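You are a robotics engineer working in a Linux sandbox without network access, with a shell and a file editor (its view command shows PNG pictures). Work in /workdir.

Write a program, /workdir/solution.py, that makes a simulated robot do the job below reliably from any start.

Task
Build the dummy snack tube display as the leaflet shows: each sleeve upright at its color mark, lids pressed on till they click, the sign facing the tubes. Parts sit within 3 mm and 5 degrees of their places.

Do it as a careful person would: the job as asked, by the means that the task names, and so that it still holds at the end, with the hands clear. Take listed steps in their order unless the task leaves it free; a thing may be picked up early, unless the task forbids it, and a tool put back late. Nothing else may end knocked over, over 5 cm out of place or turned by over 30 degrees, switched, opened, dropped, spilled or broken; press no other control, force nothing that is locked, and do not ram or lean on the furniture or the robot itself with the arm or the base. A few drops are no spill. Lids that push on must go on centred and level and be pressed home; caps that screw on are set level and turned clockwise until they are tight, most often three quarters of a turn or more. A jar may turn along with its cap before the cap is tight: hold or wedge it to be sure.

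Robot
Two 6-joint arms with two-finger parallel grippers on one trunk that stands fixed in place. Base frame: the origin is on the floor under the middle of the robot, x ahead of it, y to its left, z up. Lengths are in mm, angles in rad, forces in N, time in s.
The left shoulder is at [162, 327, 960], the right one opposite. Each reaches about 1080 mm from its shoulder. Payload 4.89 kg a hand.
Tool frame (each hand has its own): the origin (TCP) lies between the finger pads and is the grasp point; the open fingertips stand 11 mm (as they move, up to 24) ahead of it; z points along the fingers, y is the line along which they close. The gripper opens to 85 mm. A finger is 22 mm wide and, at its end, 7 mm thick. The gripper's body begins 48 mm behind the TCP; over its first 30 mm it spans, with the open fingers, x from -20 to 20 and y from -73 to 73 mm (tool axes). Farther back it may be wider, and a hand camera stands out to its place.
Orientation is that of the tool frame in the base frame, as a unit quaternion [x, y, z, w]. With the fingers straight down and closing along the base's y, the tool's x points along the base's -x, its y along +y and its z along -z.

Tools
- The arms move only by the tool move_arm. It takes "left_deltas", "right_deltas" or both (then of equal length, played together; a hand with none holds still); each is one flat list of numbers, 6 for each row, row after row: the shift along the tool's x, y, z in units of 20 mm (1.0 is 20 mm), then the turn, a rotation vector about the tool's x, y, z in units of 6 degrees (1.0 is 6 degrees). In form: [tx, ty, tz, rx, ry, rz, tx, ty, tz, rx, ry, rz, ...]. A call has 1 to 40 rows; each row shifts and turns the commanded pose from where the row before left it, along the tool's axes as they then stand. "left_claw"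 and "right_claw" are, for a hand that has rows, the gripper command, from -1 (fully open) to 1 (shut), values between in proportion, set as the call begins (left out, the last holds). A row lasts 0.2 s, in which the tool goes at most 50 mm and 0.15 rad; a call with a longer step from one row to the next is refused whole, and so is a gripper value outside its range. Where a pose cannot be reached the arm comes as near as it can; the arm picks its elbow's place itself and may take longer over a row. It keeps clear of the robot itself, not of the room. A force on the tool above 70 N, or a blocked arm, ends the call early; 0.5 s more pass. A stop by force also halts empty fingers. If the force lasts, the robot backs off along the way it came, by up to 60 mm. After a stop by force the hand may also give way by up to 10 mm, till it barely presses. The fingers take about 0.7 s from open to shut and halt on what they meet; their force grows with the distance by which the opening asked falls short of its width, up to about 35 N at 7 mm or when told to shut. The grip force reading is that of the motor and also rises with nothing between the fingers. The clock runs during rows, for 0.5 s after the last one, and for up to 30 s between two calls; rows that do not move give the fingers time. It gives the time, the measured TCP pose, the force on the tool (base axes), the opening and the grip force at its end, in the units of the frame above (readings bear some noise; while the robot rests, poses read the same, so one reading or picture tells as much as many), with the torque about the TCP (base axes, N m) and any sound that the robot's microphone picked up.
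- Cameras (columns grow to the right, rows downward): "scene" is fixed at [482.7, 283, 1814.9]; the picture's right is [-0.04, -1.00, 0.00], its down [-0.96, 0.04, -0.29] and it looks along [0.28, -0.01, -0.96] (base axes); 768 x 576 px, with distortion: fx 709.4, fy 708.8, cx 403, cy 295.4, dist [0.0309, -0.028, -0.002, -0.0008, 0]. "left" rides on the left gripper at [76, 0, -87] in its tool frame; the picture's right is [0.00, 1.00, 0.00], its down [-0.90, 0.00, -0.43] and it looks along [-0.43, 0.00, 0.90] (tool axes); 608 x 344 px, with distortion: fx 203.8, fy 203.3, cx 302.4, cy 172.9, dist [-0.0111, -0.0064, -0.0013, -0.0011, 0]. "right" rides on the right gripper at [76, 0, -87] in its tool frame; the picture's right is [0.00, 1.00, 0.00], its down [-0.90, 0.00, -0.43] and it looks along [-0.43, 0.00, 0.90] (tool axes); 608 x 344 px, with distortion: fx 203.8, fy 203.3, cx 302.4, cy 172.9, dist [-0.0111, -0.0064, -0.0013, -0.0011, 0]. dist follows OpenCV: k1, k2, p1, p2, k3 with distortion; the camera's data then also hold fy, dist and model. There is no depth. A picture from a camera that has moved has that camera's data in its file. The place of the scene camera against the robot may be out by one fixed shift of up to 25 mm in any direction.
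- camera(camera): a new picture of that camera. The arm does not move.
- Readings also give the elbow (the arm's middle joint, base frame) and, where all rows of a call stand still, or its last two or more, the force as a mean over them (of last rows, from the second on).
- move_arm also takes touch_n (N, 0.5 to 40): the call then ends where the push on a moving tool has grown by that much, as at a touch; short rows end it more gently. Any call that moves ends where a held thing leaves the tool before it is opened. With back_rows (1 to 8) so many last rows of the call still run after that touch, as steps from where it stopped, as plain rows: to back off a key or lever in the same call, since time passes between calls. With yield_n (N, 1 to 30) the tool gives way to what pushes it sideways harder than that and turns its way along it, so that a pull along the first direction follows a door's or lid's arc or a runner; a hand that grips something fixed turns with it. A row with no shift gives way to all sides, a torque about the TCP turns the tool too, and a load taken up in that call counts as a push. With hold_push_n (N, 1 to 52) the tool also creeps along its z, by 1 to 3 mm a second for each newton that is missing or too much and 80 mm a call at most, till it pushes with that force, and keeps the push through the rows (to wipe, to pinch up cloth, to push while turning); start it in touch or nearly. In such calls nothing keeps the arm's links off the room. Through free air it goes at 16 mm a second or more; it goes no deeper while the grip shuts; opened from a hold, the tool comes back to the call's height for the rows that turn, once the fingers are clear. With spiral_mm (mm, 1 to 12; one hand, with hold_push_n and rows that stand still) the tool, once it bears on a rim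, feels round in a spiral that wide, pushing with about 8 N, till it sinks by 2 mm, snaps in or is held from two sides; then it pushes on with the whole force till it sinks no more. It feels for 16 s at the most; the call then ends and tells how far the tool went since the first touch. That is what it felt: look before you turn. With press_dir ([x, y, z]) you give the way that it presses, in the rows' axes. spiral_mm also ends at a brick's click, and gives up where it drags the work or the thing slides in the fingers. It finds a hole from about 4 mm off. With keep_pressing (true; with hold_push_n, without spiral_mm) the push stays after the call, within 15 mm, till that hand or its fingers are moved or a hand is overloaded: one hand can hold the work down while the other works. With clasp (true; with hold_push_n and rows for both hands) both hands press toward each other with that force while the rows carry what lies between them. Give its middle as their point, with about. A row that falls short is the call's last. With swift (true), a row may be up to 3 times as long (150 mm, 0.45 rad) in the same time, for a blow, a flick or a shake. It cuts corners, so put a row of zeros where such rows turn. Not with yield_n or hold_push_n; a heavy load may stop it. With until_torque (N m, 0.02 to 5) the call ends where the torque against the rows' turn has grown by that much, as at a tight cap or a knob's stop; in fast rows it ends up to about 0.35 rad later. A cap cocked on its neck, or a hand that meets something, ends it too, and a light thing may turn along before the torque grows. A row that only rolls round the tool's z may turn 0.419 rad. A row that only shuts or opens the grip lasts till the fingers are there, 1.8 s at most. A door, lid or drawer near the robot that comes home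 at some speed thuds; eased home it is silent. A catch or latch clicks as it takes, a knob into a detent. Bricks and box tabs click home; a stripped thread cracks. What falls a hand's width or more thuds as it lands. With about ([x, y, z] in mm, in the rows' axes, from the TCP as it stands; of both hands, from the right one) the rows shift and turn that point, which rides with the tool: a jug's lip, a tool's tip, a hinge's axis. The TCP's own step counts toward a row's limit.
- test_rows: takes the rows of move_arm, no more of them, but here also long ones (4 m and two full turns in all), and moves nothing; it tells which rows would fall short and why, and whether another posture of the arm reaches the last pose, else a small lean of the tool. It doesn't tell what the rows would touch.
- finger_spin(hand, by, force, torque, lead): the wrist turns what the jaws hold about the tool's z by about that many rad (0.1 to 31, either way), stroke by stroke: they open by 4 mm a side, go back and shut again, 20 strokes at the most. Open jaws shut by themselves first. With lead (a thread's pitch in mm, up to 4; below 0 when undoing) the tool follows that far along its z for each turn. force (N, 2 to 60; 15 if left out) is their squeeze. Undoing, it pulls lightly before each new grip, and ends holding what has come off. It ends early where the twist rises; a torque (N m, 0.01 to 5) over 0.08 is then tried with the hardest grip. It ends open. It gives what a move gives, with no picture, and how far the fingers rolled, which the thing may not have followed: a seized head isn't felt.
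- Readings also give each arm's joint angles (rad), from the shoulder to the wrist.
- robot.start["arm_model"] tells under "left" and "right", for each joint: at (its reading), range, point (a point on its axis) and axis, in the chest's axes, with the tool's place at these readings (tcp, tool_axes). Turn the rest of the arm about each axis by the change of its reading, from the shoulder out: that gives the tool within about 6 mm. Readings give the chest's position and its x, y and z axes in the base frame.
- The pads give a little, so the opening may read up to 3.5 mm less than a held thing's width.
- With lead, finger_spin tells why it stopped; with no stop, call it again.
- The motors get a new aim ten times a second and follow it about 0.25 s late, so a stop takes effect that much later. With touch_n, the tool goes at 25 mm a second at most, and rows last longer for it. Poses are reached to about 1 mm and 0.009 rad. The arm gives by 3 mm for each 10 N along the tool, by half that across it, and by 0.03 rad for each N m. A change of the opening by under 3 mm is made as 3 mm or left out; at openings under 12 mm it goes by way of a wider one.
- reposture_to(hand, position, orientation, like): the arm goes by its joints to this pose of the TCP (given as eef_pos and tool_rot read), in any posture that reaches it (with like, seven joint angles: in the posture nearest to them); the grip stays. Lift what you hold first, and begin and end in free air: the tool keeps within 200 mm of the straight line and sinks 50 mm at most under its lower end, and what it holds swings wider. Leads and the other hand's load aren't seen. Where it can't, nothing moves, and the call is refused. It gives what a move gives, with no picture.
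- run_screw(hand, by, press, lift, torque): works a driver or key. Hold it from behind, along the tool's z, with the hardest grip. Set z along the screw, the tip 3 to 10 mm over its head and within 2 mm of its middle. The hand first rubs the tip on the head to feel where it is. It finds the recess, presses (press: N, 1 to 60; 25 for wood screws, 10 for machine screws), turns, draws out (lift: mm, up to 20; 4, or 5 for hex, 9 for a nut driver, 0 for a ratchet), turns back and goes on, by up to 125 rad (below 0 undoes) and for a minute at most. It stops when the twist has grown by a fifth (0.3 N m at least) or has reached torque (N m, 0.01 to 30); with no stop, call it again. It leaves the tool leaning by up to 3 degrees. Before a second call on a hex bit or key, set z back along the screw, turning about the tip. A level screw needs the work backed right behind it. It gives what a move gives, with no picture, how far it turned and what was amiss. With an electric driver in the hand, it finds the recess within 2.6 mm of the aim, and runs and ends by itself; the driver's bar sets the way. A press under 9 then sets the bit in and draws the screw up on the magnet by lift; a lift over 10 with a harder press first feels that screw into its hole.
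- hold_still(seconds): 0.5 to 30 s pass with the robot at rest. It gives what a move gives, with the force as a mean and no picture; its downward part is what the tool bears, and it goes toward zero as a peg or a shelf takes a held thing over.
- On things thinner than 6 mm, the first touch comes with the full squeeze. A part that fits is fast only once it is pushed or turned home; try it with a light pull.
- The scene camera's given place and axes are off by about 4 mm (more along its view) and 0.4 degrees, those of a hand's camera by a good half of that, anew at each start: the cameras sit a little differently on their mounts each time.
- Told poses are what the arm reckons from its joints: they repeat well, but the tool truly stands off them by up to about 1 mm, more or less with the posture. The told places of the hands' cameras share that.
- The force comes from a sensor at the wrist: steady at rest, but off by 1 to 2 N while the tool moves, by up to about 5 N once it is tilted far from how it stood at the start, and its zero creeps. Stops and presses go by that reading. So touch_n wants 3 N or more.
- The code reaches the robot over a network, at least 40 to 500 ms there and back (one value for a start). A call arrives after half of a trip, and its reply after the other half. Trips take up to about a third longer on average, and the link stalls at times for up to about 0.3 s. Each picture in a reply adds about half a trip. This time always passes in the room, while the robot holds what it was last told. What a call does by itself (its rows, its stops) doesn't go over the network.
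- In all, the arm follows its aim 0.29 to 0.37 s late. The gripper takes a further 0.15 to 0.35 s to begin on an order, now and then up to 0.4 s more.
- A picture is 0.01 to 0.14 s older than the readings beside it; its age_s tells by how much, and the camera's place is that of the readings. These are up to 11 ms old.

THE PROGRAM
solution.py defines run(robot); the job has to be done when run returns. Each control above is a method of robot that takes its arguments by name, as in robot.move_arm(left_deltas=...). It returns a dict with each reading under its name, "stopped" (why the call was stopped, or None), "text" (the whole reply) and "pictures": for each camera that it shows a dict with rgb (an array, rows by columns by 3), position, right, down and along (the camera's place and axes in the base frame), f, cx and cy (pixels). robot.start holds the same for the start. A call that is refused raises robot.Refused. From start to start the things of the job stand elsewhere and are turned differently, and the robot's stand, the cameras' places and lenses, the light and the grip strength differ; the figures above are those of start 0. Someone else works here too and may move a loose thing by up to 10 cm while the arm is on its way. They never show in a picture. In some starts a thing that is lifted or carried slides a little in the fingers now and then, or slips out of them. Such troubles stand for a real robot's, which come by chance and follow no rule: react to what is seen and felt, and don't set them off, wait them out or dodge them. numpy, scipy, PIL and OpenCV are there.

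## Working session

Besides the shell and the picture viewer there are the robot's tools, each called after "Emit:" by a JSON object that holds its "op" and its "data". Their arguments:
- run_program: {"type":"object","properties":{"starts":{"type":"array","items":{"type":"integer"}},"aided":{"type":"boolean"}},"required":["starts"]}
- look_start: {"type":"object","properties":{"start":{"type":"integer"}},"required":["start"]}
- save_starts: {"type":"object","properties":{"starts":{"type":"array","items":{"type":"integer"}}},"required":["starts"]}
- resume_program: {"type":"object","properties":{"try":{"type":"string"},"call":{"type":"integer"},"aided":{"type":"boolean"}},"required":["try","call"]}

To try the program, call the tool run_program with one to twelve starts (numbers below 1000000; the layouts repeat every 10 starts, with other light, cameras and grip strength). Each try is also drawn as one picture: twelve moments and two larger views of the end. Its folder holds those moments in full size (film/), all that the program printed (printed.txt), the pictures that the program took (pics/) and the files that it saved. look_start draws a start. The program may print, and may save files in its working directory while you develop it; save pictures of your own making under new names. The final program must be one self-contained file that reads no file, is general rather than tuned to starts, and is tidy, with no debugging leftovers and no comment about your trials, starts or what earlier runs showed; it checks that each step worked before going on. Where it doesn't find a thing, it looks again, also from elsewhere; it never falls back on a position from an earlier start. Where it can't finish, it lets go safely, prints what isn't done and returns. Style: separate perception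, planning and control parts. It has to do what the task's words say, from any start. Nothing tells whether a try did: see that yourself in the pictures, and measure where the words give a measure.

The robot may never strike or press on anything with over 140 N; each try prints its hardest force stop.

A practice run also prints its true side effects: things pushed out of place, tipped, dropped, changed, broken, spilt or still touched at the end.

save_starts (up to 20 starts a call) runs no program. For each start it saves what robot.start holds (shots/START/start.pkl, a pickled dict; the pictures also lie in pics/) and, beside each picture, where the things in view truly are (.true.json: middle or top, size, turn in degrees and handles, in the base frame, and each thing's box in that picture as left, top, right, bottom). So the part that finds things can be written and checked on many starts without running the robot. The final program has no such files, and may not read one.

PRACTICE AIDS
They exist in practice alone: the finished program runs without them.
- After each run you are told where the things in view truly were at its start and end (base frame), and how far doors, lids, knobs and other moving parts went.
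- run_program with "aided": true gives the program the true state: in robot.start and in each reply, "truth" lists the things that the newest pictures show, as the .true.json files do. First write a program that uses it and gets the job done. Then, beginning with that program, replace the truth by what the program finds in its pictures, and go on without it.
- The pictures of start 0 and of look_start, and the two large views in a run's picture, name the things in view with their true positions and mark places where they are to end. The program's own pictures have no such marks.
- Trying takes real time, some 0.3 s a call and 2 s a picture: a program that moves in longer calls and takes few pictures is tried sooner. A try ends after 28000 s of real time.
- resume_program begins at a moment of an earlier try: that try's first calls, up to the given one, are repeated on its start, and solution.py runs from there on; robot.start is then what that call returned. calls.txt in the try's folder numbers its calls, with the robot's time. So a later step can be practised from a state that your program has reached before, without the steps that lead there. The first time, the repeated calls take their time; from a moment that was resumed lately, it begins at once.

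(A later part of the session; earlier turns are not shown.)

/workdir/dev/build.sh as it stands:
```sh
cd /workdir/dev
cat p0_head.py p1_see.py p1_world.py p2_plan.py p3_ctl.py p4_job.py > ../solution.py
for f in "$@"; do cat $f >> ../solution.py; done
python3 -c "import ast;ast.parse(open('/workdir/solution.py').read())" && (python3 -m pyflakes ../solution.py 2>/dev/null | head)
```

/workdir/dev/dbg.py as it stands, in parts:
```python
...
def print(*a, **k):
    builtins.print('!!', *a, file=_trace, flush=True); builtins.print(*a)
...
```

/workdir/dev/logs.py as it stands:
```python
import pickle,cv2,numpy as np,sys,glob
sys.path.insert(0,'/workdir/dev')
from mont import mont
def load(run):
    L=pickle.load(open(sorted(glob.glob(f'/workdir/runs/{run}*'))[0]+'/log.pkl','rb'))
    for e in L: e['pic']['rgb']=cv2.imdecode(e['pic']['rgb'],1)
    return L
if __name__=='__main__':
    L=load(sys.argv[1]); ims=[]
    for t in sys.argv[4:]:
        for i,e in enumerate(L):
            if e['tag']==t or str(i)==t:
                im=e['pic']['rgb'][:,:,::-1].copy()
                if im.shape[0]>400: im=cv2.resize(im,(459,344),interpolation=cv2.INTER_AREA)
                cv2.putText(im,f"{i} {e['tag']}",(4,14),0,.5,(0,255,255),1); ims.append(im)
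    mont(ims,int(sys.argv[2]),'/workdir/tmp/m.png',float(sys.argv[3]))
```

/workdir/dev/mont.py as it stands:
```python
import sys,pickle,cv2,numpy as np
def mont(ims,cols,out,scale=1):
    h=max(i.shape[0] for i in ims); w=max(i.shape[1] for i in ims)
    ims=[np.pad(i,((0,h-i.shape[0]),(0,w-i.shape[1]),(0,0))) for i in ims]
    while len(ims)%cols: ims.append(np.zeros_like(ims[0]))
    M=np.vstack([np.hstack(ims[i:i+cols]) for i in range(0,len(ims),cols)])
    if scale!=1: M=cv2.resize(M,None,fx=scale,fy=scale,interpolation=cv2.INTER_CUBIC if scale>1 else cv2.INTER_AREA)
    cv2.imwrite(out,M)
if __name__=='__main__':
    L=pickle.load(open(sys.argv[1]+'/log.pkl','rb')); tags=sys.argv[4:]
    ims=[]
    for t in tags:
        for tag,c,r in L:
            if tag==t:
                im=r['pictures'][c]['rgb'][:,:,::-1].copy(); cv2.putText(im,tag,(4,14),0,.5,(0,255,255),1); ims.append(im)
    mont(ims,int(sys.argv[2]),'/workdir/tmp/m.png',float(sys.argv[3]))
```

```bash
cd /workdir; cat dev/p2_plan.py
```

```text
# ======================================================================================
# Planning
# ======================================================================================

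FLIP = np.diag([-1.0, 1.0, -1.0])


def tool_frames(poses):
    """Places and axes for rows of (x, y, z, yaw, lean, roll).

    With all angles zero the fingers point down and the hand's camera looks along +x. The lean
    is about the closing line: above zero it lowers the camera, below zero it raises it.
    """
    poses = np.atleast_2d(poses)
    axes = Rotation.from_euler("ZYX", poses[:, 3:] * [1, -1, 1]).as_matrix() @ FLIP
    return poses[:, :3], axes


def tool_frame(place, yaw, lean=0.0, roll=0.0):
    places, axes = tool_frames(np.r_[place, yaw, lean, roll])
    return Frame(places[0], axes[0])


def tool_pose(frame):
    return np.r_[frame.p, Rotation.from_matrix(frame.R @ FLIP).as_euler("ZYX") * [1, -1, 1]]


LINK_RADII = np.array([50.0, 66.0, 66.0, 66.0, 50.0, 50.0, 50.0, 75.0])


class Arm:
    """Kinematics of one arm in its elbow-up posture; the left arm mirrors the right one."""

    def __init__(self, name, start):
        model = start["arm_model"][name]
        point, axis = np.array(model["point"]), np.array(model["axis"])
        across = axis[1]
        wrist = point[6] + axis[6] * ((point[5] - point[6]) @ axis[6])

        def span(a, b):
            return np.linalg.norm(b - a - across * ((b - a) @ across))

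        self.name = name
        self.mount = np.array(start["chest position"]) + point[0]
        self.mirror = np.array([1.0, -np.sign(point[0][1]), 1.0])
        self.upper, self.fore = span(point[1], point[3]), span(point[3], point[4])
        self.longest = self.upper + self.fore - 4.0
        self.offset = abs((wrist - point[0]) @ across)
        self.link = np.linalg.norm(wrist - point[5])
        self.tool = np.linalg.norm(np.array(model["tcp"]) - wrist)
        self.roll_limit = model["range"][6][1]

    def solve(self, places, axes):
        """For each pose: the reach to spare (mm; below zero it fails), the last joint, the links."""
        z, x = axes[:, :, 2] * self.mirror, axes[:, :, 0] * self.mirror
        wrist = (places - self.mount) * self.mirror - self.tool * z
        far = np.maximum(np.hypot(wrist[:, 0], wrist[:, 1]), self.offset + 1)
        swing = np.arctan2(wrist[:, 1], wrist[:, 0]) - np.arcsin(self.offset / far)
        out = np.stack([np.cos(swing), np.sin(swing), 0 * swing], 1)
        across = np.cross(UP, out)
        link = unit(np.cross(z, across))
        knee = wrist - self.link * link
        hinge = knee - self.offset * across
        r, h = (hinge * out).sum(1), hinge[:, 2]
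        span = np.hypot(r, h)
        bend = np.arccos(np.clip((span ** 2 + self.upper ** 2 - self.fore ** 2) / (2 * span * self.upper), -1, 1))
        rise = np.arctan2(h, r) + bend
        elbow = self.upper * (np.cos(rise)[:, None] * out + np.sin(rise)[:, None] * UP)
        roll = np.arctan2(-(np.cross(z, link) * x).sum(1), -(link * x).sum(1))
        spare = np.minimum.reduce([
            self.longest - span, span - 230.0, r - 120.0,
            500 * (self.roll_limit - 0.07 - np.abs(roll)),
            500 * (0.85 - np.abs((z * across).sum(1))),
            500 * (1.3 - np.abs(swing))])
        links = np.stack([wrist + 55 * z, wrist, knee, hinge, 0.75 * hinge + 0.25 * elbow,
                          0.5 * (hinge + elbow), 0.25 * hinge + 0.75 * elbow, elbow], 1)
        return spare, roll, links * self.mirror + self.mount

    def body(self, tool, opening):
        """The arm and its hand as balls in the base frame."""
        links = np.vstack([self.solve(tool.p[None], tool.R[None])[2][0], self.mount])
        along = np.linspace(0, len(links) - 1, 41)
        columns = [np.interp(along, np.arange(len(links)), column) for column in (*links.T, np.r_[LINK_RADII, 70.0])]
        return np.vstack([np.stack(columns, 1), tool.carry(hand_balls(opening))])

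    def parked(self, bearing=0.6, distance=380.0):
        """A tool frame high and near the mount, swung outward by the bearing."""
        return tool_frame(self.mount + distance * heading(-bearing * self.mirror[1]) + 140 * UP, 0.0)

    def bearing(self, place):
        return math.atan2(place[1] - self.mount[1], place[0] - self.mount[0])

    def to_polar(self, pose):
        """(distance, bearing, z, yaw, lean, roll) about the mount, the yaw as the wrist can reach it."""
        distance, bearing = math.dist(pose[:2], self.mount[:2]), self.bearing(pose)
        roll = self.solve(*tool_frames(pose))[1][0]
        middle = bearing - self.mirror[1] * roll
        return np.r_[distance, bearing, pose[2], middle + wrap(pose[3] - middle), pose[4:]]

    def from_polar(self, polar):
        poses = np.array(np.atleast_2d(polar), float)
        distance, bearing = poses[:, 0].copy(), poses[:, 1].copy()
        poses[:, 0] = self.mount[0] + distance * np.cos(bearing)
        poses[:, 1] = self.mount[1] + distance * np.sin(bearing)
        return poses


def part_balls(kind):
    """A part as balls in its own frame."""
    if kind == "sign":
        points = np.r_[grid(np.linspace(-96, 96, 13), [0], [4]), grid(np.linspace(-96, 96, 7), [0], (35, 70, 105, 140, 176))]
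        return np.c_[points, np.full(len(points), 4.0)]
    shape = SHAPES[kind]
    levels = np.linspace(5, shape.height - 5, 4) if shape.height > 40 else [5.0]
    points = [(shape.radius - 5) * heading(angle) + z * UP for angle in np.arange(10) * np.pi / 5 for z in levels]
    return np.c_[points + [5 * UP], np.full(len(points) + 1, 5.5)]


@dataclass(eq=False)
class Body:
    """Balls (x, y, z, radius) in the base frame that are in an arm's way."""
    balls: np.ndarray

    def surface(self):
        return np.r_[self.balls[:, :3] - self.balls[:, 3:], self.balls[:, :3] + self.balls[:, 3:]]

    def distance(self, points):
        """With some room to spare, as the robot keeps its arms well apart."""
        return (cdist(points, self.balls[:, :3]) - 1.4 * self.balls[:, 3]).min(1) - 5.0


FAR = 45.0          # gaps beyond this are not told apart
YAWS = np.radians(np.arange(0, 360, 10))
CAMERA_AIM = unit(np.array([-0.25, 0.0, 0.97]))     # the middle of what the fingers leave free


def arches(a, b):
    """Ways between two polar poses that go up, across and down; the later ones turn the hand near the mount."""
    for distance, z in itertools.product((None, 520.0, 400.0), max(a[2], b[2]) + np.arange(50, 260, 40)):
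        rise, fall = ([end, np.r_[end[:2], z, end[3:]]] + [np.r_[distance, end[1], z, end[3], 0, 0]] * bool(distance)
                      for end in (a, b))
        yield rise + fall[::-1]


def cheapest_route(points, costs, passable):
    """The points on a route from the first to the second. Only the legs of the likeliest routes are checked."""
    checked = np.zeros(costs.shape, bool)
    for _ in range(300):
        before = dijkstra(costs, indices=1, return_predecessors=True)[1]
        if before[0] < 0:
            break
        route = [0]
        while route[-1] != 1:
            route.append(before[route[-1]])
        for i, j in zip(route, route[1:]):
            if not checked[i, j] and not passable(points[[i, j]]):
                costs[i, j] = costs[j, i] = 0
                break
            checked[i, j] = checked[j, i] = True
        else:
            return list(points[route])
    return None


class Planner:
    """Checks poses and finds ways for one arm among obstacles. From a step's third attempt on, its choices vary."""

    def __init__(self, arm, world, obstacles, attempt=0):
        self.arm, self.world, self.attempt = arm, world, attempt
        self.obstacles = {thing: (thing.surface().min(0), thing.surface().max(0)) for thing in obstacles}
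        self.random = np.random.default_rng(attempt)

    def without(self, *things):
        return Planner(self.arm, self.world, [thing for thing in self.obstacles if thing not in things], self.attempt)

    def whim(self, count):
        return np.clip(self.attempt - 1, 0, 3) * self.random.random(count)

    def check(self, places, axes, balls):
        """For each pose: the reach to spare, the least gap to any thing, and each ball's height over the table."""
        spare, _, links = self.arm.solve(places, axes)
        centres = np.concatenate([np.einsum("nij,bj->nbi", axes, balls[:, :3]) + places[:, None], links], 1)
        radii = np.broadcast_to(np.r_[balls[:, 3], LINK_RADII], centres.shape[:2])
        heights = centres[..., 2] - radii - self.world.table_z
        low, high = centres - (radii + FAR)[..., None], centres + (radii + FAR)[..., None]
        least, most = low.min((0, 1)), high.max((0, 1))
        gaps = np.full(radii.shape, FAR)
        for thing, (thing_low, thing_high) in self.obstacles.items():
            if (least < thing_high).all() and (most > thing_low).all():
                near = ((low < thing_high) & (high > thing_low)).all(-1)
                gaps[near] = np.minimum(gaps[near], thing.distance(centres[near]) - radii[near])
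        return spare, gaps.min(1), heights

    def rate(self, choices, balls):
        """For each choice, a list of tool frames: the least reach to spare and the least gap.

        The fingertips may come down to the table.
        """
        frames = list(itertools.chain(*choices))
        spare, gaps, heights = self.check(np.array([f.p for f in frames]), np.array([f.R for f in frames]), balls)
        heights[:, :len(balls)] += 12.0 * (balls[:, 3] <= 4)
        gaps = np.minimum(gaps, heights.min(1))
        return spare.reshape(len(choices), -1).min(1), gaps.reshape(len(choices), -1).min(1)

    def sees(self, eye, target):
        """Whether nothing stands between a place and the surroundings of a target."""
        line = np.linspace(eye, target + 45 * unit(eye - target), 40)
        return all(thing.distance(line).min() > 6 for thing in self.obstacles)

    def _sample(self, corners, step):
        """Poses along polar corners; each corner comes twice, so that the arm does not cut it."""
        pieces = []
        for a, b in zip(corners, corners[1:]):
            change = np.abs(b - a)
            length = np.linalg.norm([change[0], change[1] * max(a[0], b[0]), change[2]])
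            count = max(1, math.ceil(max(length / step, np.linalg.norm(change[3:]) / min(0.125, step / 200))))
            pieces.append(np.linspace(a, b, count + 1))
        return self.arm.from_polar(self._within_reach(np.vstack(pieces)))

    def _within_reach(self, polar):
        """Draws polar poses in toward the mount as far as the arm's length asks."""
        polar = np.array(polar)
        for _ in range(4):
            links = self.arm.solve(*tool_frames(self.arm.from_polar(polar)))[2]
            beyond = np.linalg.norm(links[:, 3] - self.arm.mount, axis=1) - self.arm.longest
            if beyond.max() <= -0.2:
                break
            polar[:, 0] -= np.where(beyond > -0.2, 1.1 * (beyond + 0.5), 0)
        return polar

    def _waypoints(self, a, b, lowest):
        """Polar poses through which a way from a to b may lead."""
        random = np.random.default_rng(self.attempt)
        top = max(a[2], b[2])
        points = []
        for end in (a, b):
            for z in {a[2], b[2], top + 30, top + 70, top + 130, top + 200}:
                points += [np.r_[distance, end[1], z, turned[3:]] for turned in (a, b)
                           for distance in (end[0], end[0] - 130, 470.0)]
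        for share in random.uniform(-0.1, 1.1, 260):
            point = a + share * (b - a)
            point[3:] = (a + np.clip(share + random.normal(0, 0.3), 0, 1) * (b - a))[3:]
            point[:2] += random.normal(0, (90, 0.12))
            point[2] = random.choice([lowest, lowest + 24, random.uniform(lowest, top + 120)])
            point[3] += random.normal(0, 0.25)
            point[4] *= random.choice([1.0, 1.0, 0.5, 0.0])
            points.append(point)
        return self._within_reach(points)

    def way(self, start, goal, balls, margin, floor, keep_low=False):
        """Polar corners of a free way between two tool frames, or None.

        All balls stay the floor's height over the table. With keep_low the way rather leads round
        things than over them, so that a part that slips out has not far to fall.
        """
        a, b = self.arm.to_polar(tool_pose(start)), self.arm.to_polar(tool_pose(goal))
        ends = np.array([start.p, goal.p])
        end_spare, end_gaps, end_heights = self.check(ends, np.array([start.R, goal.R]), balls)
        end_heights = end_heights.min(1)

        def free(poses):
            places, axes = tool_frames(poses)
            spare, gaps, heights = self.check(places, axes, balls)
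            away = np.linalg.norm(places[:, None] - ends, axis=-1)
            return ((spare >= np.minimum(0, (end_spare - 0.5 + 0.1 * away).min(1)))
                    & (gaps >= np.minimum(margin, (end_gaps - 1 + 0.2 * away).min(1)))
                    & (heights.min(1) >= np.minimum(floor, (end_heights - 1 + 0.5 * away).min(1))))

        def passable(corners):
            poses = self._sample(corners, 12.0)
            return free(poses).all() and np.abs(np.diff(self.arm.solve(*tool_frames(poses))[1])).max() < 1

        if not keep_low and passable([a, b]):
            return [a, b]
        lowest = (ends[:, 2] - end_heights).max() + floor + 4
        points = self._waypoints(a, b, lowest)
        points = np.vstack([a, b, points[free(self.arm.from_polar(points))]])

        def lengths(some):
            poses = self.arm.from_polar(some) * [1, 1, 1, 90, 120, 120]
            dearness = 1 + keep_low * np.clip((poses[:, 2] - lowest) / 35, 0, 3)
            return cdist(poses, poses) * (dearness[:, None] + dearness) / 2

        short_legs = cheapest_route(points, lengths(points) ** 2 + 3000, passable)
        if short_legs:
            points = np.array([a, b] + short_legs[1:-1])
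            return cheapest_route(points, lengths(points) + 25, passable) or short_legs
        return next(filter(passable, arches(a, b)), None)

    def frames_along(self, corners, step):
        return [Frame(p, R) for p, R in zip(*tool_frames(self._sample(corners, step)))][1:]

    def viewpoints(self, target, distance, cost, margin):
        """The three cheapest tool frames from which the hand's camera has a free view of a target."""
        angles = grid(YAWS, np.arange(-5, 5) * 0.2, [0])
        axes = tool_frames(np.c_[np.zeros_like(angles), angles])[1]
        places = target - axes @ (HAND_CAMERA.p + distance * CAMERA_AIM)
        spare, gaps, heights = self.check(places, axes, hand_balls(85.0))
        good = np.flatnonzero((spare > 12) & (gaps >= margin) & (heights.min(1) > self.world.headroom()))
        costs = [cost(*angles[i, :2], axes[i] @ CAMERA_AIM) for i in good] + 0.3 * self.whim(len(good))
        tools = (Frame(places[i], axes[i]) for i in good[costs.argsort()])
        return list(itertools.islice((tool for tool in tools if self.sees(tool.to_world(HAND_CAMERA.p), target)), 3))
< truncated lines 304-388 >
... + [other.surface()[:, 2].max() - thing.surface()[:, 2].min() + 9 for other in under])


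def carrying_way(planner, thing, grasp, start, goal, margin=11.0):
    balls = np.vstack([hand_balls(grasp.width), grasp.frame.inverse().carry(part_balls(thing.kind))])
    return planner.way(start, goal, balls, margin, 16.0, keep_low=True)


def first_with_way(planner, moves):
    """The cheapest of the moves whose thing can be carried."""
    for move in sorted(moves, key=lambda move: move.cost)[:8]:
        lift = lift_pose(planner.arm, move.pick, clear_height(planner.world, move.thing))
        if carrying_way(planner, move.thing, move.grasp, lift, move.hover, 14.0):
            return move
    return None


def round_grasp(shape, degrees, cost, end=ORIGIN):
    """A grip across a round part, closing along its y and leaning against its axis."""
    lean = math.radians(degrees)
    axes, tip = tool_frame(np.zeros(3), 0.0, lean).R, fingertip_reach(shape.grip_width)
    if shape.height > 40:
        pad, height = np.array([0, 0, tip - 15.0]), shape.tip_height + 15.0
    else:
        pad = np.array([np.clip(13.0 * lean, -9.5, 9.5), 0, tip])
        height = shape.tip_height + (11 - abs(pad[0])) * abs(math.sin(lean))
    return Grasp(end @ Frame(height * UP - axes @ pad, axes), shape.grip_width, shape.squeeze, cost)


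def seating_grasps(kind):
    return [round_grasp(SHAPES[kind], *pair) for pair in LEAN_COSTS.items()]


def all_grasps(kind):
    """Also steep ones, and those from the foot's side."""
    foot = DISC if kind == "weight" else SHAPES[kind]
    return [round_grasp(shape, degrees, cost, end) for degrees, cost in {**LEAN_COSTS, **STEEP_LEAN_COSTS}.items()
            for shape, end in ((SHAPES[kind], ORIGIN), (foot, upside_down(foot.height)))]


def giving_costs(planner, grasp, goals, drop):
    """The tool's frames over some goals of a part, and what it costs to let go of the part at each."""
    tools = [goal @ grasp.frame for goal in goals]
    choices = [[tool, tool.shifted((drop + HOVER) * UP), backed(tool, 25), backed(tool, 60)] for tool in tools]
    return [choice[1] for choice in choices], planner.costs(choices, hand_balls(grasp.width + 12), 2.0)


def turning_costs(arm, starts, ends):
    yaws = [np.array([arm.to_polar(tool_pose(tool))[3] for tool in tools]) for tools in (starts, ends)]
    return 3.0 * np.abs(yaws[0][:, None] - yaws[1])


def plan_move(planner, part, grasps, goals, drop=0.0, beneath=()):
    """A move that brings a round part to one of some frames, which it meets the drop's height before it is there."""
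    arm, world, planner = planner.arm, planner.world, planner.without(part)
    at_goal, rise, moves = planner.without(*beneath), clear_height(world, part), []
    for grasp in grasps:
        spun = [standing(0, 0, 0, yaw) @ grasp.frame for yaw in YAWS]
        picks = [part.frame @ frame for frame in spun]
        choices = [[pick, backed(pick, 20), backed(pick, 45), look_pose(world, pick), lift_pose(arm, pick, rise)]
                   for pick in picks]
        openings = (min(grasp.width + 24, 85), grasp.width + 10)
        taking = np.array([planner.costs(choices, hand_balls(opening), 3.0) + extra
                           for opening, extra in zip(openings, (0, 12))])
        if np.isinf(taking).all():
            continue
        taking += [20.0 * (not planner.sees(pick.to_world(HAND_CAMERA.p), part.centre)) + 60 * abs(pick.R[2, 1])
                   for pick in picks]
        hovers, giving = giving_costs(at_goal, grasp, goals, drop)
        costs = grasp.cost + taking.min(0)[:, None] + giving + turning_costs(arm, picks, hovers)
        for _ in range(2):
            i, j = np.unravel_index(costs.argmin(), costs.shape)
            if np.isfinite(costs[i, j]):
                moves.append(Move(part, replace(grasp, frame=spun[i]), openings[taking[:, i].argmin()], hovers[j], costs[i, j]))
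                costs[np.abs(wrap(YAWS - YAWS[i])) < 0.6] = np.inf
        if moves and min(move.cost for move in moves) < grasp.cost + 25:
            move = first_with_way(planner, moves)
            if move:
                return move
            moves = []
    return first_with_way(planner, moves)


def pairings(world, kind):
    """The (part, pocket)s that may come next, those with short ways first."""
    pairs = [(part, index) for part in world.loose for index in world.open_pockets(kind)
             if part.kind == kind and (kind != "sleeve" or part.color == world.marks[index])]
    along = world.stand.frame.R[:, 0]
    return sorted(pairs, key=lambda pair: world.stand.distance(pair[0].centre) + 40 * (pair[1] != 1)
                  + 0.3 * abs((pair[0].centre - world.pocket(pair[1])) @ along))


def plan_seating(planner, kind):
    """The pocket that gets a part of this kind next and the move that brings it there, or None."""
    world, shape = planner.world, SHAPES[kind]
    for part, index in pairings(world, kind):
        goals = [standing(*world.seat(index, kind), yaw) for yaw in YAWS]
        move = plan_move(planner, part, seating_grasps(kind), goals, shape.entry - shape.seat, world.stacks[index])
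        if move:
            return index, move
    return None


def free_places(world, thing, arms, least_room=56.0):
    """Places on the table with room for a thing, well within some arms' reach, the nearest first."""
    hull = cv2.convexHull(np.array(world.trodden)[:, :2].astype(np.float32))
    places = np.array([p for p in world.ground(25.0) if cv2.pointPolygonTest(hull, (p[0], p[1]), False) >= 0])
    places[:, 2] = world.table_z
    room = np.min([other.distance(places + z * UP) for other in world.things([thing]) for z in (8, 80)], axis=0)
    far = np.max([np.linalg.norm((places - arm.mount)[:, :2], axis=1) for arm in arms], axis=0)
    costs = np.linalg.norm(places - thing.centre, axis=1) + 4 * np.maximum(120 - room, 0) + 3 * np.maximum(far - 760, 0)
    costs[(room < least_room) | (far > 920)] = np.inf
    chosen = []
    while len(chosen) < 5 and np.isfinite(costs.min()):
        chosen.append(places[costs.argmin()])
        costs[np.linalg.norm(places - chosen[-1], axis=1) < 80] = np.inf
    return chosen


def table_goals(world, part, arms):
    """Lists of frames in which to leave a part on the table for the first of the arms, the best first.

    Where a flat part can't be set upright, it is left tilted so that it falls upright. A tall one
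    is laid down with its top toward the arm, from where the next move sets it upright.
    """
    places, tall = free_places(world, part, arms), SHAPES[part.kind].height > 40
    for tilt, place in itertools.product(np.radians((0, 20, 90) if tall else (0, 30, 45, 60)), places):
        toward = arms[0].bearing(place) + np.pi / 2
        yaws = toward + (np.linspace(-0.6, 0.6, 5) if tilt > 1.5 else YAWS[::2] if tilt else YAWS)
        yield [resting(part.kind, place, yaw, tilt) @ standing(0, 0, 0, spin)
               for yaw in yaws for spin in ((np.pi / 2, -np.pi / 2) if tilt else (0.0,))]


def plan_relocation(planner, part, main_arm):
    """A move that leaves a part where the main arm has it easier, or None."""
    grasps = [grasp for grasp in all_grasps(part.kind) if np.isfinite(planner.without(part).costs(
        [[part.frame @ standing(0, 0, 0, yaw) @ grasp.frame] for yaw in YAWS], hand_balls(grasp.width + 10), 3.0)).any()]
    moves = (plan_move(planner, part, grasps, goals) for goals in table_goals(planner.world, part, (main_arm, planner.arm)))
    return next(filter(None, moves), None)


def plan_setting_down(planner, part, grasp, start):
    """The tool's frame over a free place for the part that it holds, or None."""
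    closing = grasp.frame.R[:, 1]
    square = replace(grasp, frame=standing(0, 0, 0, math.atan2(closing[0], closing[1])) @ grasp.frame)
    for goals in table_goals(planner.world, part, (planner.arm,)):
        hovers, costs = giving_costs(planner, square, goals, 0.0)
        costs += 5 * turning_costs(planner.arm, [start], hovers)[0]
        if np.isfinite(costs.min()) and carrying_way(planner, part, grasp, start, hovers[costs.argmin()]):
            return hovers[costs.argmin()]
    return None


def plan_press(planner, top):
    """The frame of the shut hand whose fingertips touch the middle of a lid's top, or None."""
    best = (np.inf, None)
    for degrees in (0, -10, 10, -20, 20, -30, 30):
        lean = math.radians(degrees)
        tip = np.array([11.0 * np.sign(lean), 0.0, fingertip_reach(0.0)])
        tools = [tool_frame(np.zeros(3), yaw, lean) for yaw in YAWS]
        tools = [tool.shifted(top - tool.R @ tip) for tool in tools]
        costs = planner.costs([[tool.shifted(10 * UP), tool.shifted(40 * UP)] for tool in tools], hand_balls(0.0), 4.0)
        rolls = planner.arm.solve(np.array([tool.p for tool in tools]), np.array([tool.R for tool in tools]))[1]
        costs += abs(degrees) + np.abs(rolls)
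        if costs.min() < best[0]:
            best = (costs.min(), tools[costs.argmin()])
    return best[1]


# ---- moving the sign

SIGN_TILT = math.radians(5)     # within its plane, so that one corner finds the slot first
SIGN_INSET = 6.0                # of that corner from its place along the slot
SIGN_OPENING = 40.0
STEADYING_OPENING = 24.0
STEADYING_WIDTH = 62.0          # the opening that would take the same room as the strokes do
PAD = np.array([0.0, 0.0, 9.0])     # the middle of the shut pads, in the tool frame


def sign_grasps():
    """Grips of the top edge near one of its ends."""
    grasps, sign, balls = [], Thing("sign", ORIGIN), hand_balls(3.0)
    for end, offset, facing, degrees in itertools.product((-1, 1), (70, 86, 50, 25), (1, -1), range(-60, 61, 10)):
        tool = tool_frame(np.zeros(3), 0.0 if end * facing > 0 else np.pi, math.radians(degrees))
        tool = tool.shifted(np.array([end * offset, 0, SIGN_HEIGHT - 17]) - tool.R @ PAD)
        body = tool.carry(balls[balls[:, 2] < -55])
        if (sign.distance(body[:, :3]) - body[:, 3]).min() > 8:
            cost = 0.4 * abs(degrees) + 0.3 * abs(offset - 70) + 8 * (facing < 0)
            grasps.append(Grasp(tool, BOXES["sign"][1], BOXES["sign"][1], cost))
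    return grasps


def between_pads(grip):
    """The sign's frame in the tool's, once the fingers have pressed it flat between them."""
    normal = grip.R[:, 1]
    flat = turn(np.cross(normal, [0, np.sign(normal[1]), 0])) @ grip.R
    return Frame(PAD - flat @ (grip.to_local(PAD) * [1, 0, 1]), flat)


def near_corner(grasp_frame):
    """The sign's lower corner at the end at which it is gripped, in its own frame."""
    return np.array([math.copysign(SIGN_HALF, grasp_frame.to_world(PAD)[0]), 0.0, 0.0])


def sign_entry(slot, corner, height):
    """The sign's frame, tilted, with a corner over the slot at a height above the stand."""
    end = np.sign(corner[0])
    return slot.turned(end * SIGN_TILT * slot.R[:, 1], slot.to_world(corner)).shifted(
        (SLOT_DEPTH + height) * UP - end * SIGN_INSET * slot.R[:, 0])


def sign_taking_costs(planner, frame, grasps, rise):
    picks = [frame @ grasp.frame for grasp in grasps]
    choices = [[pick, backed(pick, 50), lift_pose(planner.arm, pick, rise)] for pick in picks]
    return planner.costs(choices, hand_balls(SIGN_OPENING), 6.0) + [grasp.cost for grasp in grasps]


def slotting_costs(planner, grasps):
    """The tool's frames over the slot, and what it costs to put the sign into it, for each grasp."""
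    slot = planner.world.slot()
    choices = [[slot @ grasp.frame, backed(slot @ grasp.frame, 50), slot.shifted(12 * UP) @ grasp.frame,
                sign_entry(slot, near_corner(grasp.frame), HOVER) @ grasp.frame] for grasp in grasps]
    return [choice[-1] for choice in choices], planner.costs(choices, hand_balls(STEADYING_WIDTH), 5.0)


def plan_sign(planner):
    """A move that takes the upright sign from where it is to over the slot, or None."""
    sign, grasps = planner.world.sign, sign_grasps()
    planner = planner.without(sign)
    alone = planner.without(*(body for body in planner.obstacles if isinstance(body, Body)))
    hovers, costs = slotting_costs(alone, grasps)
    costs += sign_taking_costs(planner, sign.frame, grasps, clear_height(planner.world, sign))
    return first_with_way(alone, [Move(sign, grasp, SIGN_OPENING, hover, cost)
                                  for grasp, hover, cost in zip(grasps, hovers, costs) if np.isfinite(cost)])


def plan_handover(giver, taker):
    """The giver's move that brings the sign to where the taker can grip its other end, or None."""
    world, grasps = giver.world, np.array([grasp for grasp in sign_grasps() if abs(grasp.frame.to_world(PAD)[0]) > 60])
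    sign, giver, taker = world.sign, giver.without(world.sign), taker.without(world.sign)
    first_costs = sign_taking_costs(giver, sign.frame, grasps, clear_height(world, sign))
    last_costs = slotting_costs(taker, grasps)[1]
    firsts, lasts = grasps[np.isfinite(first_costs)], grasps[np.isfinite(last_costs)]
    same_end = np.outer(*([near_corner(grasp.frame)[0] for grasp in some] for some in (firsts, lasts))) > 0
    moves = []
    for place, yaw in itertools.product(free_places(world, sign, (giver.arm, taker.arm), 30.0), YAWS[::2]):
        meeting = standing(*place + 25 * UP, yaw)
        room = min(thing.distance(meeting.carry(part_balls("sign"))[:, :3]).min() for thing in world.things([sign]))
        if room < 25 or same_end.all():
            continue
        giving = sign_taking_costs(giver, meeting, firsts, 0.0) + first_costs[np.isfinite(first_costs)]
        taking = sign_taking_costs(taker, meeting, lasts, LIFT) + last_costs[np.isfinite(last_costs)]
        costs = np.where(same_end, np.inf, giving[:, None] + taking) + max(70 - room, 0)
        for i, j in zip(*np.unravel_index(np.argsort(costs, None)[:min(np.isfinite(costs).sum(), 30)], costs.shape)):
            hover, other = meeting @ firsts[i].frame, taker.arm.body(meeting @ lasts[j].frame, SIGN_OPENING)
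            if (Body(giver.arm.body(hover, SIGN_OPENING)).distance(other[:, :3]) - 1.4 * other[:, 3]).min() > 25:
                moves.append(Move(sign, firsts[i], SIGN_OPENING, hover, costs[i, j]))
                break
    return first_with_way(giver, moves)


def steadying_strokes(slot, tool, opening):
    """For open fingers astride the sign in its slot: where to go across the slot, and how far a row.

    The slot has play, in which the sign may lean either way. One finger tips it back as far as it
    goes, which brings its foot to the front wall; the other then slowly raises it to that wall.
    """
    gap = (opening - BOXES["sign"][1]) / 2
    tips = slot.to_local(tool.to_world(grid((-11, 11), [0], [fingertip_reach(opening)])))
    back, front = gap + 0.45 + (tips[:, 2].min() - SLOT_DEPTH) * math.radians(3.3), -gap - 1.5
    return [(back - 3, 1.5), (back, 1.0), (back - 3, 1.0), (front + 13, 3.0), (front + 7, 1.0), (front, 0.5),
            (front + 2, 0.5), (0.0, 3.0)]
```

```bash
cd /workdir; sed -n 300,392p dev/p2_plan.py; cat runs/029_start48/printed.txt runs/030_start46/printed.txt | cut -c1-260
```

```text
        good = np.flatnonzero((spare > 12) & (gaps >= margin) & (heights.min(1) > self.world.headroom()))
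        costs = [cost(*angles[i, :2], axes[i] @ CAMERA_AIM) for i in good] + 0.3 * self.whim(len(good))
        tools = (Frame(places[i], axes[i]) for i in good[costs.argsort()])
        return list(itertools.islice((tool for tool in tools if self.sees(tool.to_world(HAND_CAMERA.p), target)), 3))

    def costs(self, choices, balls, least_gap):
        """What each choice of tool frames costs for being tight or far; infinite where it can't be done."""
        costs = np.full(len(choices), np.inf)
        downward = [i for i, (tool, *_) in enumerate(choices) if tool.R[2, 2] < -0.2 and abs(tool.R[2, 1]) < 0.5]
        if downward:
            spare, gaps = self.rate([choices[i] for i in downward], balls)
            tightness = 2.0 * np.maximum(least_gap + 9 - gaps, 0) + 0.3 * (FAR - gaps) + 0.8 * np.maximum(14 - spare, 0)
            costs[downward] = np.where((spare > 1) & (gaps > least_gap), tightness, np.inf)
        return costs + 12 * self.whim(len(costs))


def posed_like(yaw, lean=0.0):
    """The cost of a viewpoint that should have this yaw and lean."""
    return lambda its_yaw, its_lean, _: abs(wrap(its_yaw - yaw)) + 3 * abs(its_lean - lean)


def looking_along(yaw, *directions):
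    """The cost of a viewpoint that should look one of these ways, with the hand not far from this yaw."""
    return lambda its_yaw, its_lean, aim: (np.linalg.norm(aim - unit(np.array(directions)), axis=1).min()
                                           + 0.15 * abs(its_lean) + 0.06 * abs(wrap(its_yaw - yaw)))


def search_targets(world):
    """Places for a hand's camera to look at, each with a turn of the hand: first where a thing was last seen."""
    middle = world.stand.frame.p
    first = middle if world.last_seen is None else np.r_[world.last_seen[:2], world.table_z]
    others = sorted(middle + grid((-110, 130), (-480, -240, 0, 240, 480), [0]), key=lambda p: np.linalg.norm(p - first))
    return [(first, 0.0), (first, 1.2), (first, -1.2)] + [(place, 0.0) for place in others]


# ---- moving things

LIFT = 20.0
HOVER = 11.0        # over the height at which a thing meets its place
LEAN_COSTS = {0: 0, -12: 6, 12: 9, -20: 12, 20: 14, -28: 20, 28: 22, -35: 28, 35: 30, -42: 36, 42: 38}
STEEP_LEAN_COSTS = {-50: 40, 50: 41, -58: 43, 58: 44, -65: 46, 65: 47, -72: 49, 72: 50, -80: 52, 80: 53}


@dataclass
class Grasp:
    """The tool's frame in that of a thing, the width that the fingers meet there and their squeeze."""
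    frame: Frame
    width: float
    squeeze: float
    cost: float = 0.0


@dataclass
class Move:
    """How one hand takes a thing, and the tool's frame once the thing is over its goal."""
    thing: Thing
    grasp: Grasp
    opening: float
    hover: Frame
    cost: float

    @property
    def pick(self):
        return self.thing.frame @ self.grasp.frame


def backed(tool, distance):
    return tool.shifted(-distance * tool.R[:, 2])


def look_pose(world, pick):
    """Back from a grasp, and up, until the fingers are over all loose parts."""
    height = world.table_z + world.headroom() + 24
    pose = backed(pick, np.clip((height - pick.p[2]) / max(-pick.R[2, 2], 0.1), 55.0, 170.0))
    return pose.shifted(max(height - pose.p[2], 0) * UP)


def lift_pose(arm, pick, height):
    """Straight up from a grasp, or back along the fingers where the arm doesn't reach that."""
    above = pick.shifted(height * UP)
    return above if arm.solve(above.p[None], above.R[None])[0][0] > 2 else backed(pick, height / max(-pick.R[2, 2], 0.3))


def clear_height(world, thing):
    """How far a thing has to go up to be free of what it stands on, in or around."""
    under = [other for other in itertools.chain(*world.stacks) if np.linalg.norm((other.centre - thing.centre)[:2]) < 25]
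    if thing.kind == "sign":
        under = [other for other in (world.rest, world.stand) if other and other.distance(thing.frame.p) < 10]
    return max([LIFT] + [other.surface()[:, 2].max() - thing.surface()[:, 2].min() + 9 for other in under])


def carrying_way(planner, thing, grasp, start, goal, margin=11.0):
    balls = np.vstack([hand_balls(grasp.width), grasp.frame.inverse().carry(part_balls(thing.kind))])
53.5 54.1 | 0.1 0.1 0.1 0.0 0.1
53 53.2 | 0.3 0.1 0.1 0.2 0.1 0.0 0.0 0.1
52.5 52.9 53.2 | 2.1 1.2 0.1 0.0 0.2 0.0 0.1 0.0 0.1 0.1 0.0 0.0 0.0 0.1
52 52.9 | 2.0 0.7 2.4 1.1 2.7 1.1 3.1 1.4 2.9 1.3 3.4 1.8 2.9 1.8 2.3 1.3 3.2 1.5 2.7 1.3 2.6 1.5 3.2 0.7 3.0
51.5 52.4 | 3.6 4.5 4.4 4.2 4.0 4.1 4.5 4.3 4.4 4.5 4.3 4.1 4.2 4.4 4.3 4.1 4.1 4.3 4.5 4.6
51 54.4/0.1! the held thing left the tool;['heard: crack'] DENT
53.5 53.2 | 0.0 0.0 0.1 0.1 0.0
53 53.2 | 0.2 0.0 0.1 0.0 0.1 0.1 0.0 0.1
52.5 52.9 53.2 | 1.9 0.4 0.4 0.1 0.0 0.1 0.1 0.0 0.1 0.0 0.1 0.1 0.1 0.1
52 52.9 | 2.3 0.4 2.7 0.6 2.5 0.7 2.7 1.4 2.6 1.2 2.7 1.6 3.0 1.4 3.3 1.7 2.8 1.4 2.9 1.1 2.5 1.9 2.3 1.3 3.2
51.5 52.4 | 4.0 3.4 3.6 4.0 3.9 3.9 3.8 4.1 4.3 4.1 3.7 3.3 3.4 3.7 3.6 4.2 4.0 4.0 4.2 4.0
51 60.8/0.1!the held thing left the tool;  DENT
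```

```bash
cd /workdir; cat > dev/t_grip.py <<'E'
import pickle, glob, sys
for d in sorted(glob.glob('runs/*')):
    if not any(d.split('/')[1].startswith(a) for a in sys.argv[1:]): continue
    try: log = pickle.load(open(d + '/log.pkl', 'rb'))
    except Exception as e: continue
    out = []
    for e in log:
        h = e['cam']
        if h == 'scene': continue
        w, f = e['readings'][h + '_width'], e['readings'][h + '_gripper_force']
        if 49.5 < w < 54.5: out.append(f"{e['tag'].split('/')[-1][0]}{w}/{f}")
    print(d[5:], ' '.join(out))
E
python3 dev/t_grip.py 021 026 019 020; cat dev/lib.py | head -60; cat dev/resume.py
```

```text
019_start24 
020_start24 
021_start30 t52.8/4.4 l52.8/4.2 l52.8/4.2 t53.2/5.5 l53.2/5.1 l53.2/5.0 t52.8/4.8 l52.8/4.7 l52.8/5.2 l52.8/4.9
021_start31 
021_start32 t52.3/6.4 l52.3/7.0 l52.3/6.7 l52.3/6.7 t52.8/7.4 l52.8/7.3 l52.8/7.1 l52.8/6.7 t52.8/7.0 l52.8/6.7 l52.8/6.3
021_start33 
021_start34 t53.2/5.5 l53.2/4.5 l53.2/5.3 t52.8/5.0 l52.8/5.1 l52.8/5.0 t52.8/2.2 l52.8/3.1 l52.8/2.9
021_start35 t53.2/6.3 l53.2/7.0 l53.2/6.3 t53.2/7.5 l53.2/7.6 l53.2/8.0 t52.8/6.4 l52.8/7.7 l52.8/7.5
021_start36 t53.2/10.3 l52.8/9.8 l52.8/9.8 t53.2/10.7 l53.2/10.0 l53.2/10.3 t52.8/8.9 l52.8/8.2 l52.8/8.5
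021_start37 t52.8/7.4 l52.8/7.1 l52.8/7.1 t52.8/8.0 l52.8/7.6 t52.8/7.5 l52.8/7.5 l52.8/7.8 t53.2/7.7 l53.2/6.9 l53.2/7.6
021_start38 t52.8/4.3 l52.8/3.8 l52.8/4.4 t52.8/8.7 l52.8/8.6 l52.8/8.3 t53.2/8.9 l53.2/8.9 l53.2/8.2 l53.2/8.4 l53.2/8.7 l53.2/8.0
021_start39 t53.2/5.6 l53.2/5.4 l53.2/5.6 t52.4/4.7 l52.4/4.4 l52.4/5.1 t53.6/5.7 l53.6/5.9 l53.6/6.0 l53.6/5.4 l53.6/5.3
026_start40 t53.3/6.5 l53.3/6.0 l53.3/6.0 t53.3/6.6 l53.3/6.6 l53.3/6.6 t52.8/6.3 l52.8/5.2 l52.8/5.5
026_start41 t53.7/4.6 l53.7/4.3 l53.7/4.1 t53.1/4.5 l53.1/4.8 l53.1/4.8 t53.1/4.3 l53.1/5.4 l53.1/5.1
026_start42 t52.7/4.1 l52.7/4.3 l52.7/3.9 t52.7/8.6 l52.7/8.5 l52.7/8.1 t52.5/5.8 l52.5/6.2 l52.5/5.7 l52.5/5.8
026_start43 t52.9/6.0 l52.9/6.1 l52.9/5.9 t52.9/9.7 l52.9/9.6 l52.9/9.4 t53.2/8.8 l53.2/8.3 l53.2/8.0
026_start44 t53.2/6.5 l53.2/5.8 l53.2/6.4 t52.9/5.1 l52.9/5.4 l52.9/5.1 l52.9/5.2 t52.9/4.3 l52.9/3.2 l52.9/3.8 l52.9/4.0 l52.9/4.0 l52.9/4.0
026_start45 t53.3/6.5 l53.3/6.3 l53.3/6.7 l53.3/6.1 t53.3/7.3 l53.3/7.6 l53.3/7.5 l53.3/7.4 l53.3/7.2 t52.9/6.5 l52.9/6.7 l52.9/6.9 l52.9/7.1
026_start46 t52.9/6.2 l52.9/6.1 l52.9/5.9 t51.6/0.6 l51.6/0.0 t51.6/0.0 l51.6/0.1 t52.4/5.1 l52.4/5.0 l52.4/5.3 l52.4/8.2 l52.4/8.3 l52.4/8.3 l52.4/8.4 l52.4/8.2 t53.2/6.5 l53.2/6.7 l53.2/7.0
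026_start47 
026_start48 t50.8/0.1 l50.8/0.0 t51.2/1.2 l51.2/1.5 l51.2/1.0 l52.0/4.0 t51.7/0.0 l51.7/0.1 t51.7/0.1 l51.7/0.0 t51.7/0.0 l51.7/0.0 t52.0/1.8 l52.0/0.7 l51.7/1.1 l51.7/1.0 l52.4/8.9 l52.4/8.6 l52.4/8.1 l52.4/8.2 l52.9/9.8 l52.9/9.1 l52.9/10.2 l52.9/9.7 l52.9/9.6 l52.9/9.4 l52.9/10.0 l52.9/9.5 l52.9/9.5 l52.9/10.8 l52.9/10.5 l52.9/10.2 l52.9/11.3 l53.2/11.0 l53.2/11.3 l53.2/11.3 l53.2/11.0 l53.2/12.0 l53.2/11.5 l53.2/11.3 l53.2/12.4 l53.2/11.3 l53.2/11.3 l53.2/11.6 l53.2/11.7 l53.2/11.8 l53.2/11.7 l53.2/11.5 l53.2/12.0 l53.2/11.8 l53.2/11.5 l53.2/11.3 l53.2/11.3 l53.2/12.1 l53.2/11.4 l53.2/11.6 t50.8/0.1 l50.8/0.1
026_start49 
import sys,pickle,json,glob
sys.path.insert(0,'/workdir/dev')
from logs import load
from mont import mont
for _f in ('p0_head','p1_see','p1_world','p2_plan'):
    exec(compile(open(f'/workdir/dev/{_f}.py').read(),_f,'exec'),globals())
np.set_printoptions(precision=2,suppress=True,linewidth=200)
def small(v): return Frame(np.array(v[:3],float),turn(v[3:6]))
def tcp(r,name): return Frame(np.array(r[name+'_eef_pos'],float),Rotation.from_quat(r[name+'_tool_rot']).as_matrix())
def mkview(e,corr=Frame(np.zeros(3))):
    v=View(e['pic'],corr if isinstance(corr,Calibration) else Calibration(0.,corr))
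    if e['cam']!='scene':
        b=hand_balls(e['readings'][e['cam']+'_width']); b[:,:3]=tcp(e['readings'],e['cam']).to_world(b[:,:3]); v.mask_robot(b)
    return v
def truth_things(T):
    out=[]
    for t in T:
        n=t['name']; c=t['centre']; y=math.radians(t['yaw']); z=t['foot_top_z'][0]
        if n=='display stand': out.append(Thing('stand',standing(c[0],c[1],740,y)))
        elif n=='display sign': out.append(Thing('sign',standing(c[0],c[1],z,y)))
        elif n=='sign rest': out.append(Thing('rest',standing(c[0],c[1],z,y-np.pi/2)))
        elif n in('tube lid','wooden core','ballast weight') or 'sleeve' in n:
            k=n.split()[-1]; th=Thing(k,standing(c[0],c[1],z),1.0,True,np.array([50.*(n.split()[0]==q) for q in COLORS])); th.tilt=t['tilt']; out.append(th)
    return out
def draw(s,pose,glow=0,k=3,im=None):
    if im is None: im=cv2.resize(np.clip(s.view.rgb[:,:,::-1],0,255).astype(np.uint8),None,fx=k,fy=k,interpolation=cv2.INTER_CUBIC)
    e=s.errors(pose,glow)
    for p,t,er in zip(s.view.lens(pose.to_world(s.points)),s.trust,e):
        c=(0,255,0) if abs(er)<.8 and t>.3 else (0,0,255)
        cv2.circle(im,tuple(np.rint((p+.5)*k-.5).astype(int)),1,c,-1)
    return im
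MOUNT=Frame(np.array([75.68,0,-87.]),Rotation.from_euler('xyz',[-.4453,0,np.pi/2]).as_matrix())
def ktcp(e): return camera_frame(e['pic'])@MOUNT.inverse()
def restore(e):
    memo={}
    def go(o):
        if isinstance(o,list): return [go(v) for v in o]
        if isinstance(o,dict) and '_type' in o:
            if o['_id'] in memo: return memo[o['_id']]
            c=globals()[o['_type']]; x=object.__new__(c); memo[o['_id']]=x
            for k,v in o.items():
                if k[0]!='_': object.__setattr__(x,k,go(v))
            return x
        if isinstance(o,dict): return {k:go(v) for k,v in o.items()}
        return o
    w=go(pickle.loads(e['world']))
    for k,v in vars(World()).items():
        if not hasattr(w,k): setattr(w,k,v)
    return w
_st=pickle.load(open('/workdir/shots/0/start.pkl','rb')); ARMS={n:Arm(n,_st) for n in('left','right')}
def wview(e,w=None):
    w=w or restore(e); v=View(e['pic'],w.cameras[e['cam']]); r=e['readings']
    v.mask_robot(np.vstack([ktcp(e).carry(hand_balls(r[n+'_width'])) if n==e['cam'] else ARMS[n].body(tcp(r,n),r[n+'_width']) for n in ARMS]))
    return w,v
def tsign(e):
    t=[t for t in e['truth'] if t['name']=='display sign']
    return t and t[0]
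def base(v,k=2,mask=True):
    im=np.clip(v.rgb[:,:,::-1],0,255).astype(np.uint8).copy()
    if mask: im[np.isfinite(v.robot_depth),0]=200
import sys,pickle,glob,os
d=sorted(glob.glob(f'/workdir/runs/{sys.argv[1]}*'))[0]; S=pickle.load(open(d+'/steps.pkl','rb'))
s=S[int(sys.argv[2])] if sys.argv[2].lstrip('-').isdigit() else [s for s in S if s[1] and sys.argv[2] in s[1]][0]
os.system('sh /workdir/dev/build.sh dbg.py '+' '.join(sys.argv[3:]))
open('/workdir/solution.py','a').write(f'\nRESUME = {s!r}\n'); print('try',os.path.basename(d),'call',s[0],s[1])
```

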